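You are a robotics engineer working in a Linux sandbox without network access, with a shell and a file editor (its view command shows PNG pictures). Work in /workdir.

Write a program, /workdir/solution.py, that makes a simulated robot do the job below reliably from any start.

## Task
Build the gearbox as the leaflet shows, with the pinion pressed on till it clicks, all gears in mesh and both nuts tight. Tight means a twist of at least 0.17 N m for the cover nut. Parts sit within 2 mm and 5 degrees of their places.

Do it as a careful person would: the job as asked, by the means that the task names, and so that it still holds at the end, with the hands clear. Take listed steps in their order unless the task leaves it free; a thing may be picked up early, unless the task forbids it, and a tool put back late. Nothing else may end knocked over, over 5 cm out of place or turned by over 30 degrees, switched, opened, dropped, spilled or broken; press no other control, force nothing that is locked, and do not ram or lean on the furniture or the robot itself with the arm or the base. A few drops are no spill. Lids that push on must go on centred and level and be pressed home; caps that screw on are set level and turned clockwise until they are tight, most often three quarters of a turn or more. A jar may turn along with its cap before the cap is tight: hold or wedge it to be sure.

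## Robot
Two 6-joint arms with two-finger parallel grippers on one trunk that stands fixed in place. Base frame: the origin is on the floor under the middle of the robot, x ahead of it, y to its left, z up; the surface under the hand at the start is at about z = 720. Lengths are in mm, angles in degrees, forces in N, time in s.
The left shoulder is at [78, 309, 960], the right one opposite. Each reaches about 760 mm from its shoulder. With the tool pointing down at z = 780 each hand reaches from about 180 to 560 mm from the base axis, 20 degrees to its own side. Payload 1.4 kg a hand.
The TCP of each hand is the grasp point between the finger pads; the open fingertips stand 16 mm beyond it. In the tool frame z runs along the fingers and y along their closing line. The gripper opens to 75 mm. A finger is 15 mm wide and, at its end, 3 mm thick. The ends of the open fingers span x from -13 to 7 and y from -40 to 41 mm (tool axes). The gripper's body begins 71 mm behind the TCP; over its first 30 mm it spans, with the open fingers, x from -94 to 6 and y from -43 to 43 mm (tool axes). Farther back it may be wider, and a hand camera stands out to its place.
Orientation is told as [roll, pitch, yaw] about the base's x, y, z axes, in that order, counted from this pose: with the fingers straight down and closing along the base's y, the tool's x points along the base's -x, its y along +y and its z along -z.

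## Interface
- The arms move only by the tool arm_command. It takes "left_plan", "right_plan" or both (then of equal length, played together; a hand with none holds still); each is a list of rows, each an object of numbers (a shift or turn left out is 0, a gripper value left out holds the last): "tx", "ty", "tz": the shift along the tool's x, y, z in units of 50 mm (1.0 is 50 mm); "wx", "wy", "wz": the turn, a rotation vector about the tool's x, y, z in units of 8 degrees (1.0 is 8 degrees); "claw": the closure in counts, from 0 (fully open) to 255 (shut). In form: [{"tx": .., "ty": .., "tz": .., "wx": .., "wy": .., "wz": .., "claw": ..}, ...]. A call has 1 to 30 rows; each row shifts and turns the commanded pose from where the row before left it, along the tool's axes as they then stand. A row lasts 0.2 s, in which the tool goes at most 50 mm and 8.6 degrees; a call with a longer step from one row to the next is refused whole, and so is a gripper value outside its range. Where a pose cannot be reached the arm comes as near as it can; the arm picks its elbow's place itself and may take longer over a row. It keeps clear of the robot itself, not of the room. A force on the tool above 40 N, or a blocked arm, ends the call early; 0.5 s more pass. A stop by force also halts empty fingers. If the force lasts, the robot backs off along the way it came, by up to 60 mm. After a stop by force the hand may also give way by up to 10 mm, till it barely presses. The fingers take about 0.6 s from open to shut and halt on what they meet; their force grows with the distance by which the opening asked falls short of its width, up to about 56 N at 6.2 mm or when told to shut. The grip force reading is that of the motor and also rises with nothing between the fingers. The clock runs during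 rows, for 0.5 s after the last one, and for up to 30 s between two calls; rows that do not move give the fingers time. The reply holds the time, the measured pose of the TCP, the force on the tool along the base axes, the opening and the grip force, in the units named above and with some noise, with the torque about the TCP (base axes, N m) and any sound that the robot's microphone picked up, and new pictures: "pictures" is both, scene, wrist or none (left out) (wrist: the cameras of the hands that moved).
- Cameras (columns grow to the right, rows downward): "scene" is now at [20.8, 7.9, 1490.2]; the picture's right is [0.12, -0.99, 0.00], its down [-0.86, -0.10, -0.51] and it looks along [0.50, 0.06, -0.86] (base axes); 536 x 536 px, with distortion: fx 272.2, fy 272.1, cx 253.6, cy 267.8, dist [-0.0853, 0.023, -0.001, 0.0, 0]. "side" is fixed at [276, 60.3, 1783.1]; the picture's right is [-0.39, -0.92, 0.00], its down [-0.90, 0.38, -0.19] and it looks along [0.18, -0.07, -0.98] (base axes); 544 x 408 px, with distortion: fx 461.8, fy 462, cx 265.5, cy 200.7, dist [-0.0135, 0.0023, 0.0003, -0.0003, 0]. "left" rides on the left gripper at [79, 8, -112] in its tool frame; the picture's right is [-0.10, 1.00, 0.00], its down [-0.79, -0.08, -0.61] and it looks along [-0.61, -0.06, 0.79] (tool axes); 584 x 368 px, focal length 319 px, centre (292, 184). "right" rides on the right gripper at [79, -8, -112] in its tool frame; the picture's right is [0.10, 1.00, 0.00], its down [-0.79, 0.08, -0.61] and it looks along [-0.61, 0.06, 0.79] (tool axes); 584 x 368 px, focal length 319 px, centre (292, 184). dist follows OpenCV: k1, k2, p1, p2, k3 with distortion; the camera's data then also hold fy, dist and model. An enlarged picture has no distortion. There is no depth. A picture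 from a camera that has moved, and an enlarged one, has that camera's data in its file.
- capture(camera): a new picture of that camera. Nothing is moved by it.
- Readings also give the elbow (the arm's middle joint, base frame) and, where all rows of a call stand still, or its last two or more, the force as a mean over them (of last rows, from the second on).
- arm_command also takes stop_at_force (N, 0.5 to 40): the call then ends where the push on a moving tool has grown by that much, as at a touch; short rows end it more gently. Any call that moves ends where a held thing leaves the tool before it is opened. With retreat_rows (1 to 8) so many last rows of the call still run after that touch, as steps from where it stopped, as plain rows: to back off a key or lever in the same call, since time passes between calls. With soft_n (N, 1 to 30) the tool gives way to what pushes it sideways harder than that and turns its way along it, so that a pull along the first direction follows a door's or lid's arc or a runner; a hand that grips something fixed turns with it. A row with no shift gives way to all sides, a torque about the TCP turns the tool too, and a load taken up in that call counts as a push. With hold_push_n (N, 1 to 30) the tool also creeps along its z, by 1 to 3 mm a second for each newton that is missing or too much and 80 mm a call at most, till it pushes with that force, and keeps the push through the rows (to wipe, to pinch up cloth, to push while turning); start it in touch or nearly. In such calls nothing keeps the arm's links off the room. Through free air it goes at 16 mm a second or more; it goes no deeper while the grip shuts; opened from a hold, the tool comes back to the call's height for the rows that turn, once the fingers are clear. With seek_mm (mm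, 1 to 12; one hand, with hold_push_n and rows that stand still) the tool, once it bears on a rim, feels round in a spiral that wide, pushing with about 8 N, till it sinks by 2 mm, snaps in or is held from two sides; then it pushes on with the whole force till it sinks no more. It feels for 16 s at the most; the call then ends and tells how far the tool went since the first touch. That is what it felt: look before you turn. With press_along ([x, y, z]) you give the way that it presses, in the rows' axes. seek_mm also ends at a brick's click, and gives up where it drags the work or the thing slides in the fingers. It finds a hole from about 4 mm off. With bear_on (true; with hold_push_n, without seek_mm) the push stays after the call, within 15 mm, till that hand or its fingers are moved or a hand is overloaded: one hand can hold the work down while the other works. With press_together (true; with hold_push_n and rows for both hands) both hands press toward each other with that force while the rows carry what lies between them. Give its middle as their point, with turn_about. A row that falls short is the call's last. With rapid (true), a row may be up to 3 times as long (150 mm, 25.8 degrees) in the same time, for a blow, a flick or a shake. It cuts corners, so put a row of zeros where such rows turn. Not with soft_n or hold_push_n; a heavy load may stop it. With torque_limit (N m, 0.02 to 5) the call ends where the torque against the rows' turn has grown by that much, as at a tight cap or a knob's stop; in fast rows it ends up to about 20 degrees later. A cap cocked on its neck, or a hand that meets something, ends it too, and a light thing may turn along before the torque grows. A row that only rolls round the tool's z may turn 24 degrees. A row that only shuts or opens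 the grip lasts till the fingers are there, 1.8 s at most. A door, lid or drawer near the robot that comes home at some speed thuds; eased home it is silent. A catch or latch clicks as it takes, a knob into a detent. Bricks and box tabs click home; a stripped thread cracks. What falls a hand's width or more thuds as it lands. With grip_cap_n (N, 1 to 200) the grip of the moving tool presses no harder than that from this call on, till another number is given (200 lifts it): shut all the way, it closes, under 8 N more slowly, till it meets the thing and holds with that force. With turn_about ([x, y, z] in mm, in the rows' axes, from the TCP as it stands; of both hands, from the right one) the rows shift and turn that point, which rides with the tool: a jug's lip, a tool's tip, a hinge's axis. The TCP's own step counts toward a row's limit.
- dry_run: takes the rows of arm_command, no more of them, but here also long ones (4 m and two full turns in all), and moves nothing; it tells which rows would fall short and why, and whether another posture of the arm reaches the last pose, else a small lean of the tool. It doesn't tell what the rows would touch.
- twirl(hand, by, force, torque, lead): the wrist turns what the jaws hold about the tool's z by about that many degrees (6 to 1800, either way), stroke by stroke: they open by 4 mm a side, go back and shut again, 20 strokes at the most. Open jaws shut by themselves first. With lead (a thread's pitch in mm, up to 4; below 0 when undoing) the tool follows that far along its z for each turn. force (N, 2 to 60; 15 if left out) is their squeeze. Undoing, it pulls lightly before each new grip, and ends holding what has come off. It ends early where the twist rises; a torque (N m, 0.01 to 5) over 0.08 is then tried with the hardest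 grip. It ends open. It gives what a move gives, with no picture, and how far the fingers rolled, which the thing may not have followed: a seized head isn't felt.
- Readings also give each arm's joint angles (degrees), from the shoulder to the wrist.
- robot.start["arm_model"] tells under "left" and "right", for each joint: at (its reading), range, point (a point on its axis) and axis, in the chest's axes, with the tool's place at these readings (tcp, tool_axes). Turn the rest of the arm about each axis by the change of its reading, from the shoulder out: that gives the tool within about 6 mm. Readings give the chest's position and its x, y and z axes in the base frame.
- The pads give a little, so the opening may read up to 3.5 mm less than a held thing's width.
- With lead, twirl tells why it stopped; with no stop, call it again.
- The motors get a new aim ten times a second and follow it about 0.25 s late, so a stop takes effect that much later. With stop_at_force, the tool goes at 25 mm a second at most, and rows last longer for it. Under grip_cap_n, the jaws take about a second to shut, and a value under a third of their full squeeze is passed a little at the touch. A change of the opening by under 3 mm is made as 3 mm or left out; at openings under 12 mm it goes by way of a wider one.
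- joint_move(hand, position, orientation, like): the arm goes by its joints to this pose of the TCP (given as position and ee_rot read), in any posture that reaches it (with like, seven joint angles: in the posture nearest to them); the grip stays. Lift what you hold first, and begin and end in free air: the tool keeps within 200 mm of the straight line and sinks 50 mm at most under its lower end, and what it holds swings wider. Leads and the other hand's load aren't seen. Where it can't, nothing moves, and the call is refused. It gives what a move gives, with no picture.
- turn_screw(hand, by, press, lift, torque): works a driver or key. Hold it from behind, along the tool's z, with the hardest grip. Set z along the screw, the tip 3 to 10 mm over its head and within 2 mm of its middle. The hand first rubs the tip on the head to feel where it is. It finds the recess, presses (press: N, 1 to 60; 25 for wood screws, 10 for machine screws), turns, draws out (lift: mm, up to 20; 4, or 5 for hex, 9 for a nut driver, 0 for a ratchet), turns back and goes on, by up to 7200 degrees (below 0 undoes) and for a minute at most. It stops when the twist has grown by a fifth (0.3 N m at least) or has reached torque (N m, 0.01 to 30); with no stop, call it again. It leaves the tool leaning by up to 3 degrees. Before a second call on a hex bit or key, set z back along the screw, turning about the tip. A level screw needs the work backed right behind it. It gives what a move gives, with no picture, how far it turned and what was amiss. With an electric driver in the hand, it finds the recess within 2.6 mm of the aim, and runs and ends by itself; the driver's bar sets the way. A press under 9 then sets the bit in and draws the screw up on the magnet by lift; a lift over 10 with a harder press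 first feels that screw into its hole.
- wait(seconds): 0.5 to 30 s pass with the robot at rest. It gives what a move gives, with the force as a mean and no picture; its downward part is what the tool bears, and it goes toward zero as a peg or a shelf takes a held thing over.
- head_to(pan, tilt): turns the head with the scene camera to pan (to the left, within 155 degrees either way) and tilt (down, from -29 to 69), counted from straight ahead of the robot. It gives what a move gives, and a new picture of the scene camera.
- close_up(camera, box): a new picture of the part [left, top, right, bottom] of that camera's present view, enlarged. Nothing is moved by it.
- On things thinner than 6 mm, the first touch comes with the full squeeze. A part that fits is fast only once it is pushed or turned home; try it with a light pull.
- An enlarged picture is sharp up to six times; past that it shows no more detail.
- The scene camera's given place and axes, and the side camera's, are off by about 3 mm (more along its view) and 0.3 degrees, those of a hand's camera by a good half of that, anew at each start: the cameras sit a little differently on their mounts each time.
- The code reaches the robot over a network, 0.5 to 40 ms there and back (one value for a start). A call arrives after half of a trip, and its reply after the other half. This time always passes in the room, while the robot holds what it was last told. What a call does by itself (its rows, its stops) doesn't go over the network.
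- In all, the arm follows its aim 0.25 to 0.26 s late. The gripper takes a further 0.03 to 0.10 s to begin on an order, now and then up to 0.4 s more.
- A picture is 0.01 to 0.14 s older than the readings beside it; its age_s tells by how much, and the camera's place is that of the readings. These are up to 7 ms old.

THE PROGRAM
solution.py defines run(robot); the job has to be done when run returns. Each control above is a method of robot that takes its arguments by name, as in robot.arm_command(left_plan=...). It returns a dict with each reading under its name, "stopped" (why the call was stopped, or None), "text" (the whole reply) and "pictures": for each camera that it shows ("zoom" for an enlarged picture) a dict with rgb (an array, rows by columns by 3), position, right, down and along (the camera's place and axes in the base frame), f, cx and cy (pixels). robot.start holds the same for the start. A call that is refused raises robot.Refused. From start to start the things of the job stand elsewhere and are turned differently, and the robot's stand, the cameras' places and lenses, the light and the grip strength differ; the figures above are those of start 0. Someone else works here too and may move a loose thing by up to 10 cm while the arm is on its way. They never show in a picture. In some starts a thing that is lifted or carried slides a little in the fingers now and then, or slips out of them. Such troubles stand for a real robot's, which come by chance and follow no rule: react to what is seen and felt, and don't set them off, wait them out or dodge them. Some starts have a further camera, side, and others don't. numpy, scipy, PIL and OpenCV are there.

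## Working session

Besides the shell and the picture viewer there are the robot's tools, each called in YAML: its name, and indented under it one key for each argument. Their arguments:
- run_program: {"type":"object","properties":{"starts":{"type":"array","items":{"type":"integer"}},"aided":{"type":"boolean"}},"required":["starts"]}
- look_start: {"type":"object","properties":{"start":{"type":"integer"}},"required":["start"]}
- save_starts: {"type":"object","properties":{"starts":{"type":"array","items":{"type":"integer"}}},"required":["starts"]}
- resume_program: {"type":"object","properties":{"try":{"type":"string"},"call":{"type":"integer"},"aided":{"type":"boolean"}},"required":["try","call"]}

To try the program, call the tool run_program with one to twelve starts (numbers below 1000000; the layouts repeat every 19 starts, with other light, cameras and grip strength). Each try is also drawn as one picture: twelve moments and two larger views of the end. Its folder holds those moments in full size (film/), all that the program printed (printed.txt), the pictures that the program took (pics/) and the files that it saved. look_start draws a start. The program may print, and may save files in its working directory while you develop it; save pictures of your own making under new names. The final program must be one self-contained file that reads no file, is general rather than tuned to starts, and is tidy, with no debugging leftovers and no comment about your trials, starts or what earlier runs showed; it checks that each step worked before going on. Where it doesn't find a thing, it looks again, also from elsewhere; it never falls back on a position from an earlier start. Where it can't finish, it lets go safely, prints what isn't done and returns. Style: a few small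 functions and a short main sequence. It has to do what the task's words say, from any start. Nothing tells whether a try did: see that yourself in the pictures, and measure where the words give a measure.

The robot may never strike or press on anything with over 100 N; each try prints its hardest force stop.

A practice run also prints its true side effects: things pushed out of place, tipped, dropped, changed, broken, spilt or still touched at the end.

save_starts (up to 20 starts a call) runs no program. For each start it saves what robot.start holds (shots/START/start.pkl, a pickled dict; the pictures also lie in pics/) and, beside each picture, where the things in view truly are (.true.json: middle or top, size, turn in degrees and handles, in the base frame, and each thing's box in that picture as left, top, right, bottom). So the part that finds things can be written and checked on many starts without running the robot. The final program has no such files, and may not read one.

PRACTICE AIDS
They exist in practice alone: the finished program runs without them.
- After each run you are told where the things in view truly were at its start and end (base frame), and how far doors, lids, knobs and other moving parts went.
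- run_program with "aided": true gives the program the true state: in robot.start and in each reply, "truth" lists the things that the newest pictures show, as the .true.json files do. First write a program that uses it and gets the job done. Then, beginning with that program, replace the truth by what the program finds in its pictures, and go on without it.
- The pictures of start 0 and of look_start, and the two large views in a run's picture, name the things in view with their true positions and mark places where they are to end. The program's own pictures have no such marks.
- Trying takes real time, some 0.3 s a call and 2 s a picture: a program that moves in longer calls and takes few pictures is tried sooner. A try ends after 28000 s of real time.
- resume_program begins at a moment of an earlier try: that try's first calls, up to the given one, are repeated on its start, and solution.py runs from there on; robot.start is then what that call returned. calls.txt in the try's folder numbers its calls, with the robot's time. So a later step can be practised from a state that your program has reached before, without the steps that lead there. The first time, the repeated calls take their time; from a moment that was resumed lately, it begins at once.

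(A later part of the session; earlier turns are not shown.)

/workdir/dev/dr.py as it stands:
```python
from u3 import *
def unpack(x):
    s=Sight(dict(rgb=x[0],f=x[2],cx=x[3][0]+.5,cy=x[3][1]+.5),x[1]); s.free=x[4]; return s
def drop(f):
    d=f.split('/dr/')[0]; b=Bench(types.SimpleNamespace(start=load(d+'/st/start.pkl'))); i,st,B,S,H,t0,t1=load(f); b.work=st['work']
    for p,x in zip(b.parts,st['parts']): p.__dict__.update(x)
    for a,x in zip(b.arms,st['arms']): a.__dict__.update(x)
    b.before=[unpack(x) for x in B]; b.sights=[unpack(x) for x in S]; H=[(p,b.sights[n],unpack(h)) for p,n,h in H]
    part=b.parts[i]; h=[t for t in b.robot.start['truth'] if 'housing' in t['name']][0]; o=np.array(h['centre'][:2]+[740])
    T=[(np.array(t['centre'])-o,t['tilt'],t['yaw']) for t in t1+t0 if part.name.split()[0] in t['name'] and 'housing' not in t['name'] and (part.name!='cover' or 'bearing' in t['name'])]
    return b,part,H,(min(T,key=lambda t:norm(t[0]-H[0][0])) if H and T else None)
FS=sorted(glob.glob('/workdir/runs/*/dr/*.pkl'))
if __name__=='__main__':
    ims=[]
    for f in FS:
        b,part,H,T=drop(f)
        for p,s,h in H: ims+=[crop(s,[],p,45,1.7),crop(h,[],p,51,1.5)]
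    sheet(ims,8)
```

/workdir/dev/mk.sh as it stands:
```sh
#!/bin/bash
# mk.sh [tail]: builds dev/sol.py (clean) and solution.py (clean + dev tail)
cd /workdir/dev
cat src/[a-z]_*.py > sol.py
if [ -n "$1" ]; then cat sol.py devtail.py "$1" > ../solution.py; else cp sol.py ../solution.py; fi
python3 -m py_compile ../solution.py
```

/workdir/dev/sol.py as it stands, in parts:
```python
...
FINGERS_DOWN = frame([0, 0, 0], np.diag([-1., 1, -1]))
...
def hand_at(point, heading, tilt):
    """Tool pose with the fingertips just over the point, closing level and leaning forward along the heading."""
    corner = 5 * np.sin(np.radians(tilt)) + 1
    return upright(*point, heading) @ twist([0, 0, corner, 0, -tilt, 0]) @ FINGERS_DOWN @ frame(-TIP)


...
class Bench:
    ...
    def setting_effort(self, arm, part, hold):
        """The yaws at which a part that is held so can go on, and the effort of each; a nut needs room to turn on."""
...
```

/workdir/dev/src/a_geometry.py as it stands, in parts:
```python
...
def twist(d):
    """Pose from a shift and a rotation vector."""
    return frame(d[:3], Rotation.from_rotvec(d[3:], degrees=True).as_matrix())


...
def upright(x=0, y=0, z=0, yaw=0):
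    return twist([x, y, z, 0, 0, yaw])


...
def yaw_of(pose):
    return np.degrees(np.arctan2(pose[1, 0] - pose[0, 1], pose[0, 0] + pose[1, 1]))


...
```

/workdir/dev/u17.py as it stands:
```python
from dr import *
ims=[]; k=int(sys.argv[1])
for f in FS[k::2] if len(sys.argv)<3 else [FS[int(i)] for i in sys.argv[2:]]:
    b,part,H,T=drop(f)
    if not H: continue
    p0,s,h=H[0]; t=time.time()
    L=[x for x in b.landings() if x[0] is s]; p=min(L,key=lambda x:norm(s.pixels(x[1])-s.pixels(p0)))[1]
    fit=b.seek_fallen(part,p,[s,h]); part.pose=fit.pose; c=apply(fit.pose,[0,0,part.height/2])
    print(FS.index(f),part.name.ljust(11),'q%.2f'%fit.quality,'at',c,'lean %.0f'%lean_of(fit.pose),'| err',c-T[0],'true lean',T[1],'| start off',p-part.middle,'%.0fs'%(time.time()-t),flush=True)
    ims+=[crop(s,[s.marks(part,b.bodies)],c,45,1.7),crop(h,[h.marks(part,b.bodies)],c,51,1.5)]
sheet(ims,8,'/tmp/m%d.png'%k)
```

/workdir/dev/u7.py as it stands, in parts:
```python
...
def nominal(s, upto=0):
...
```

```bash
cd /workdir/dev; cat > u18.py <<'EOF'
from u7 import *
# which headings can set a rod that was picked lying at tilt t (placing tilt t-90), at each seat
for s in (0,1,12):
    for i in (1,2,3,8,9):
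        b=nominal(s,i); p=b.parts[i]; p.pose=None
        for a in b.arms:
            row=[]
            for tilt in (30,35,40,45):
                lying=twist([0,0,p.radius,0,-90,0])@upright(z=-p.height*.75)   # foot points to +x
                grip=hand_at([0,0,0],0,tilt); hold=inv(grip)@lying
                yaws,c=b.setting_effort(a,p,hold)
                H=np.array([yaw_of(p.seat@upright(yaw=y)@inv(hold)@FINGERS_DOWN) for y in yaws])
                ok=c<6
                row.append('%d: %.1f@%.0f n%d'%(tilt,c.min(),H[np.argmin(c)],ok.sum()))
            print(s,b.work[:2,3],p.name,i,a.side[0],' | '.join(row))
EOF
python3 u18.py
```

```text
0 [547. -10.] axle 1 l 30: 3.4@90 n2 | 35: 3.3@90 n2 | 40: 3.3@90 n3 | 45: 3.1@-140 n2
0 [547. -10.] axle 1 r 30: 123.3@150 n0 | 35: 123.7@150 n0 | 40: 117.5@150 n0 | 45: 5.0@-85 n1
0 [547. -10.] axle 2 l 30: 3.5@-145 n2 | 35: 1.9@-150 n2 | 40: 2.0@-150 n2 | 45: 2.0@-150 n2
0 [547. -10.] axle 2 r 30: 4.6@150 n2 | 35: 1.9@150 n2 | 40: 2.0@150 n2 | 45: 2.0@150 n2
0 [547. -10.] axle 3 l 30: 2.7@-150 n1 | 35: 3.1@-150 n1 | 40: 3.7@-150 n1 | 45: 157.3@85 n0
0 [547. -10.] axle 3 r 30: 4.5@145 n2 | 35: 1.8@145 n2 | 40: 1.8@145 n2 | 45: 1.8@145 n4
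0 [547. -10.] pillar 8 l 30: 1.4@85 n3 | 35: 1.4@85 n5 | 40: 1.5@85 n7 | 45: 1.5@-135 n7
0 [547. -10.] pillar 8 r 30: inf@-180 n0 | 35: inf@-180 n0 | 40: inf@-180 n0 | 45: inf@-180 n0
0 [547. -10.] pillar 9 l 30: inf@-180 n0 | 35: inf@-180 n0 | 40: inf@-180 n0 | 45: inf@-180 n0
0 [547. -10.] pillar 9 r 30: 1.4@-85 n3 | 35: 1.4@-85 n3 | 40: 1.4@-85 n4 | 45: 1.5@-85 n4
1 [497.  90.] axle 1 l 30: 2.6@90 n3 | 35: 1.4@-135 n4 | 40: 0.9@-120 n6 | 45: 0.9@-120 n6
1 [497.  90.] axle 1 r 30: inf@-180 n0 | 35: inf@-180 n0 | 40: inf@-180 n0 | 45: inf@-180 n0
1 [497.  90.] axle 2 l 30: 1.2@-135 n3 | 35: 1.3@-135 n4 | 40: 1.0@-125 n5 | 45: 1.0@-125 n5
1 [497.  90.] axle 2 r 30: 15.2@160 n0 | 35: 10.2@160 n0 | 40: 116.7@-75 n0 | 45: 13.7@-75 n0
1 [497.  90.] axle 3 l 30: 1.1@-135 n3 | 35: 1.1@-135 n5 | 40: 1.1@-130 n5 | 45: 1.1@-130 n5
1 [497.  90.] axle 3 r 30: 4.6@155 n1 | 35: 2.0@155 n1 | 40: 2.0@160 n2 | 45: 2.0@160 n3
1 [497.  90.] pillar 8 l 30: 0.7@85 n5 | 35: 0.8@85 n6 | 40: 0.7@80 n9 | 45: 0.8@80 n9
1 [497.  90.] pillar 8 r 30: inf@-180 n0 | 35: inf@-180 n0 | 40: inf@-180 n0 | 45: inf@-180 n0
1 [497.  90.] pillar 9 l 30: 8.1@-145 n0 | 35: 4.9@-145 n2 | 40: 4.2@-145 n3 | 45: 4.3@-145 n3
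1 [497.  90.] pillar 9 r 30: 1.3@-75 n3 | 35: 1.3@-75 n4 | 40: 1.4@-75 n4 | 45: 1.4@-75 n4
12 [397. -10.] axle 1 l 30: 4.7@-140 n2 | 35: 0.6@-135 n5 | 40: 0.7@-135 n6 | 45: 0.7@55 n6
12 [397. -10.] axle 1 r 30: 119.7@165 n0 | 35: 0.8@145 n1 | 40: 0.9@-55 n4 | 45: 1.0@-55 n4
12 [397. -10.] axle 2 l 30: 2.1@-145 n2 | 35: 0.7@-140 n3 | 40: 0.8@-140 n4 | 45: 0.9@-140 n3
12 [397. -10.] axle 2 r 30: 3.5@145 n2 | 35: 0.7@140 n3 | 40: 0.8@-55 n4 | 45: 0.8@-55 n6
12 [397. -10.] axle 3 l 30: 1.0@-150 n4 | 35: 0.9@-145 n5 | 40: 0.9@-145 n6 | 45: 1.0@-145 n6
12 [397. -10.] axle 3 r 30: 3.4@140 n5 | 35: 0.7@135 n7 | 40: 0.7@135 n8 | 45: 0.7@-55 n9
12 [397. -10.] pillar 8 l 30: 0.5@65 n6 | 35: 0.5@60 n13 | 40: 0.6@60 n14 | 45: 0.6@55 n16
12 [397. -10.] pillar 8 r 30: 119.8@165 n0 | 35: 1.2@155 n4 | 40: 1.3@155 n4 | 45: 1.3@155 n4
12 [397. -10.] pillar 9 l 30: 109.3@-160 n0 | 35: 8.1@-155 n0 | 40: 7.3@-155 n0 | 45: 6.6@-155 n0
12 [397. -10.] pillar 9 r 30: 0.5@-65 n7 | 35: 0.5@-65 n7 | 40: 0.6@-60 n8 | 45: 0.6@-60 n8
```

```bash
cd /workdir/dev; ./mk.sh x0.py; (python3 u17.py 0 > /tmp/a.txt & python3 u17.py 1 > /tmp/b.txt; wait); sort -n /tmp/a.txt /tmp/b.txt; cat vz.py | head -30; grep -h LANDINGS ../runs/028*/dev.log | cut -c1-260
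```

```text
0 axle        q0.68 at [-97.8  23.7   5.2] lean 102 | err [ 27.2  13.7 -26.8] true lean 0 | start off [-1.9  0.4  0.8] 4s
1 pinion      q0.69 at [ 25.  109.1  40. ] lean 6 | err [ 1.   0.1 -0. ] true lean 0 | start off [-2.2 -2.   0. ] 5s
2 axle        q0.62 at [14.6 46.8 34.6] lean 86 | err [ 0.6 -0.2 -2.4] true lean 90 | start off [-4.2 -0.9  5.4] 4s
3 pillar      q0.66 at [ -2.3 141.6  11.9] lean 104 | err [-0.3 -0.4 -0.1] true lean 104 | start off [-1.8 -1.2 -5.9] 4s
4 axle        q0.67 at [-87.1 -47.    7.8] lean 75 | err [-4.1 -1.   4.8] true lean 90 | start off [-0.5  0.9 -1.8] 4s
5 white gear  q0.69 at [-9.  35.8 47.2] lean 13 | err [ 0.  -0.2  0.2] true lean 13 | start off [-0.9 -1.5 -1.8] 8s
6 pillar      q0.70 at [  56.1 -190.7    2.9] lean 89 | err [ 1.1  1.3 -4.1] true lean 90 | start off [-6.3 -1.7  3.1] 4s
7 blue gear   q0.21 at [  23.6 -178.     4.1] lean 86 | err [  3.6  -4.  -13.9] true lean 127 | start off [ 7.2 -0.5  2.4] 9s
8 nut         q0.70 at [-83.   79.8   5.6] lean 2 | err [ 0.  -0.2 -0.4] true lean 0 | start off [-2.3 -1.3 -0.3] 3s
9 yellow gear q0.64 at [87.1 87.2  8.5] lean 2 | err [0.1 0.2 0.5] true lean 0 | start off [-4.4 -2.3  3. ] 8s
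10 red gear    q0.34 at [  1.3 -12.1  40.6] lean 18 | err [  5.3  -2.1 -16.4] true lean 15 | start off [-4.1 -1.5  4.6] 6s
11 cover       q0.77 at [-68.5 -92.    7.9] lean 11 | err [-0.5 -0.  -0.1] true lean 11 | start off [-17.6 -14.1   0.6] 8s
12 axle        q0.65 at [21.3 62.5 31.6] lean 98 | err [ 2.3 -0.5 -6.4] true lean 93 | start off [-8.2 -2.8  8.4] 4s
13 pinion      q0.61 at [20.1 97.4 39.9] lean 17 | err [ 1.1 -0.6 -0.1] true lean 0 | start off [-2.4 -4.8  0.1] 6s
14 axle        q0.62 at [ 97.7 -33.1  -6.5] lean 104 | err [ 0.7  0.9 -9.5] true lean 90 | start off [-6.6 -1.5 12.5] 4s
15 pillar      q0.70 at [-116.6  194.1    6.6] lean 89 | err [ 0.4  0.1 -0.4] true lean 90 | start off [-2.6 -3.4 -0.6] 3s
16 nut         q0.74 at [-60.3 101.4   5.7] lean 3 | err [-0.3 -0.6 -0.3] true lean 0 | start off [-1.7 -1.1 -0.5] 4s
17 axle        q0.80 at [  5.2 -23.1  20.6] lean 63 | err [ 12.2  -2.1 -42.4] true lean 5 | start off [-2.7  1.2 19.4] 4s
18 white gear  q0.46 at [-3.6 46.2 39.5] lean 129 | err [ 8.4 -0.8 -8.5] true lean 16 | start off [ 2.9  3.5 -3. ] 7s
19 pillar      q0.79 at [  -5.6 -147.6    7. ] lean 89 | err [0.4 0.4 0. ] true lean 90 | start off [-4.4  0.6 -1. ] 2s
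20 blue gear   q0.59 at [ 220.5 -147.8    0.2] lean 28 | err [ 2.5  1.2 -3.8] true lean 34 | start off [ -9.3  -0.9 -10.1] 7s
21 nut         q0.58 at [-79.1 194.1  -1.4] lean 78 | err [-19.1  92.1  -7.4] true lean 0 | start off [-7.9  2.7  7.3] 4s
22 yellow gear q0.27 at [-7.5 42.4 29.5] lean 99 | err [-20.5   5.4 -15.5] true lean 8 | start off [-10.4  -0.2   9.6] 7s
23 red gear    q0.72 at [-41.2   6.5  17.6] lean 131 | err [ 8.8 -0.5 -6.4] true lean 51 | start off [  5.3  -1.9 -15.2] 4s
24 cover       q0.51 at [-89.2  18.3  13. ] lean 4 | err [-1.2 18.3  1. ] true lean 4 | start off [ 9.7 13.  -4.5] 6s
import numpy as np,cv2,pickle
def overlay(sight,markss,k=1.5,cols=((0,255,0),(255,0,255),(0,255,255),(255,255,0))):
    im=cv2.resize(np.uint8(sight.image),None,fx=k,fy=k,interpolation=cv2.INTER_CUBIC)
    for i,m in enumerate(markss):
        for u in sight.pixels(m[:,:3]):
            cv2.circle(im,tuple(np.int32(((u+.5)*k-.5)*8)),6,cols[i%len(cols)],-1,cv2.LINE_AA,3)
    return im
def sheet(ims,c,out='/tmp/m.png'):
    h=max(i.shape[0] for i in ims);w=max(i.shape[1] for i in ims);W=np.zeros((h*((len(ims)+c-1)//c),w*c,3),np.uint8)
    for i,x in enumerate(ims):W[h*(i//c):h*(i//c)+x.shape[0],w*(i%c):w*(i%c)+x.shape[1]]=x
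    cv2.imwrite(out,W[...,::-1])
def load(f): return pickle.load(open(f,'rb'))
LANDINGS axle [array([-125.63,   12.61,   64.  ]), array([-125.77,   12.53,   64.  ]), array([-120.54,  103.87,   21.  ])] [('gear axle', -95.0, 25.0, -1.0, -175.0, 90), ('gear axle', -125.0, 55.0, 3.0, -90.0, 0), ('gear axle', -125.0, 10.0, 3.0, -90.0, 0)]
LANDINGS pinion [array([ 65.44, 169.09,   3.  ]), array([-4.9, 93.1, 83. ]), array([-4.13, 92.78, 83.  ])] [('motor pinion', 24.0, 109.0, 34.0, -133.0, 0)]
LANDINGS axle [array([12.27, 46.71, 37.  ]), array([12.17, 46.41, 37.  ]), array([-120.81,   58.2 ,   21.  ]), array([-120.5 ,   57.82,   21.  ])] [('gear axle', -95.0, 25.0, -1.0, -175.0, 90), ('gear axle', 14.0, 47.0, 33.0, -15.0, 90), ('gear axle', -125.0, 
LANDINGS pillar [array([ -2.37, 141.51,   3.  ]), array([-46.01, 260.57,  16.  ])] [('cover pillar', -2.0, 142.0, -2.0, 178.0, 104), ('cover pillar', -45.0, -262.0, 0.0, -90.0, 0)]
LANDINGS axle [array([-86.22, -45.79,   3.  ]), array([-86.23, -45.48,   3.  ]), array([-119.18,   12.21,   21.  ]), array([-119.24,   12.19,   21.  ])] [('gear axle', -95.0, 25.0, -1.0, -175.0, 90), ('gear axle', 14.0, 47.0, 33.0, -15.0, 90), ('gear axle', -8
LANDINGS white gear [array([-7.28, 34.09, 37.  ]), array([ -26.9, -175.8,    3. ]), array([-7.16, 33.83, 37.  ])] [('gear axle', -95.0, 25.0, -1.0, -175.0, 90), ('gear axle', 14.0, 47.0, 33.0, -15.0, 90), ('gear axle', -83.0, -46.0, -1.0, 178.0, 90), ('white g
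LANDINGS pillar [array([  51.71, -192.69,    3.  ]), array([ -45.55, -265.3 ,   15.  ])] [('cover pillar', -2.0, 142.0, -2.0, 178.0, 104), ('cover pillar', 55.0, -192.0, -2.0, 135.0, 90)]
LANDINGS blue gear [array([  52.82, -255.22,   21.  ]), array([  25.19, -175.92,    3.  ])] [('gear axle', -95.0, 25.0, -1.0, -175.0, 90), ('gear axle', 14.0, 47.0, 33.0, -15.0, 90), ('gear axle', -83.0, -46.0, -1.0, 178.0, 90), ('white gear', -9.0, 36.0, 33.0
LANDINGS nut [array([-135.81,  194.63,    3.  ]), array([-83.9 ,  79.38,   3.  ]), array([-82.59,  74.17,   3.  ])] [('cover nut', -179.0, 220.0, 0.0, -90.0, 0), ('cover nut', -83.0, 80.0, 0.0, -102.0, 0)]
LANDINGS yellow gear [array([85.07, 85.7 ,  3.  ]), array([84.99, 85.77,  3.  ]), array([ 53.46, 253.51,   3.  ])] [('gear axle', -95.0, 25.0, -1.0, -175.0, 90), ('gear axle', 14.0, 47.0, 33.0, -15.0, 90), ('gear axle', -83.0, -46.0, -1.0, 178.0, 90), ('white 
LANDINGS red gear [array([  0.26, -12.04,  37.  ]), array([  0.37, -12.54,  37.  ]), array([-31.39, 188.25,   3.  ])] [('gear axle', -95.0, 25.0, -1.0, -175.0, 90), ('gear axle', 14.0, 47.0, 33.0, -15.0, 90), ('gear axle', -83.0, -46.0, -1.0, 178.0, 90), ('whi
LANDINGS cover [array([-137.04, -179.75,    3.  ]), array([ -85.22, -106.04,    3.  ]), array([-137.15,  -84.22,    3.  ]), array([-84.51, -37.22,   3.  ]), array([-51.31, -93.41,   3.  ]), array([-44.96, -50.94,   5.  ]), array([-56.34,   2.55,   3.  ]), arra
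LANDINGS axle [array([14.72, 59.93, 37.  ]), array([-121.28,  101.51,   21.  ])] [('gear axle', 24.202375862818144, 60.33372165970668, 33.0, -38.0, 93), ('gear axle', -119.79762413718186, 52.33372165970668, 3.0, -90.0, 0), ('gear axle', -119.79762413718186, 7.
LANDINGS pinion [array([ 64.63, 169.1 ,   3.  ]), array([19.36, 92.98, 37.  ]), array([ -4.12, 101.13,  74.  ])] [('motor pinion', 24.202375862818144, 95.33372165970668, 34.0, -119.0, 0)]
LANDINGS axle [array([ 92.99, -34.7 ,   3.  ]), array([ 85.85, -29.65,   3.  ]), array([-121.27,   55.66,   21.  ])] [('gear axle', 24.202375862818144, 60.33372165970668, 33.0, -38.0, 93), ('gear axle', 102.20237586281814, -36.66627834029332, 0.0, 143.0, 90), 
LANDINGS pillar [array([-118.22,  191.43,    3.  ]), array([-46.01, 262.56,  16.  ]), array([-148.16,  189.92,   15.  ]), array([-136.46,  194.25,   15.  ])] [('cover pillar', -111.79762413718186, 191.3337216597067, -2.0, -175.0, 90), ('cover pillar', -39.7976
LANDINGS nut [array([-135.44,  253.73,    3.  ]), array([-60.72, 100.71,   3.  ])] [('cover nut', -54.797624137181856, 99.33372165970668, 0.0, -23.0, 0), ('cover nut', -130.79762413718186, 192.3337216597067, 0.0, -91.0, 0)]
LANDINGS axle [array([ -4.55, -21.4 ,  53.  ]), array([ -4.75, -21.36,  53.  ]), array([-121.25,    9.79,   21.  ]), array([-121.26,    9.79,   21.  ])] [('gear axle', 24.202375862818144, 60.33372165970668, 33.0, -38.0, 93), ('gear axle', 102.20237586281814, -
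LANDINGS white gear [array([-3.37, 49.9 , 37.  ]), array([ -26.96, -175.31,    3.  ]), array([-10.38,  27.86,  37.  ])] [('gear axle', 21.202375862818144, 63.33372165970668, 33.0, 133.0, 92), ('gear axle', 102.20237586281814, -36.66627834029332, 0.0, 78.0, 90)
LANDINGS pillar [array([  -8.47, -147.56,    3.  ]), array([ -45.29, -264.69,   15.  ])] [('cover pillar', -111.79762413718186, 191.3337216597067, -2.0, -175.0, 90), ('cover pillar', -0.797624137181856, -150.6662783402933, -2.0, 0.0, 90)]
LANDINGS blue gear [array([  53.4 , -252.88,   21.  ]), array([ 213.66, -145.91,  -17.  ])] [('gear axle', 21.202375862818144, 63.33372165970668, 33.0, 133.0, 92), ('gear axle', 102.20237586281814, -36.66627834029332, 0.0, 96.0, 90), ('gear axle', -1.797624137
LANDINGS nut [array([-128.5 ,  192.31,    3.  ]), array([-85.13, 197.65,   3.  ]), array([-82.89,  78.3 ,   3.  ])] [('cover nut', -54.797624137181856, 99.33372165970668, 0.0, -23.0, 0), ('cover nut', -76.79762413718186, 76.33372165970668, 0.0, -94.0, 0)]
LANDINGS yellow gear [array([-15.63,  47.7 ,  37.  ]), array([ 53.36, 253.88,   3.  ]), array([ 6.68, 24.88, 37.  ]), array([-38.19,  29.78,  13.  ])] [('gear axle', 17.202375862818144, 67.33372165970668, 33.0, 139.0, 90), ('gear axle', 102.20237586281814, -36
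LANDINGS red gear [array([-43.22,   4.55,  13.  ]), array([-43.15,   4.16,  13.  ]), array([-31.85, 188.89,   3.  ]), array([ 1.64, 28.11, 37.  ]), array([ 5.19, 21.26, 37.  ])] [('gear axle', 17.202375862818144, 67.33372165970668, 33.0, 139.0, 90), ('gear axl
LANDINGS cover [array([-137.7 , -176.83,    3.  ]), array([-78.3 ,  31.58,   3.  ]), array([-78.94, -29.89,   3.  ]), array([14.6 , 40.62, 37.  ]), array([15.89, 23.15, 37.  ]), array([ -4.42, -21.33,  53.  ]), array([ -4.45, -21.45,  53.  ])] [('cover pillar'
```

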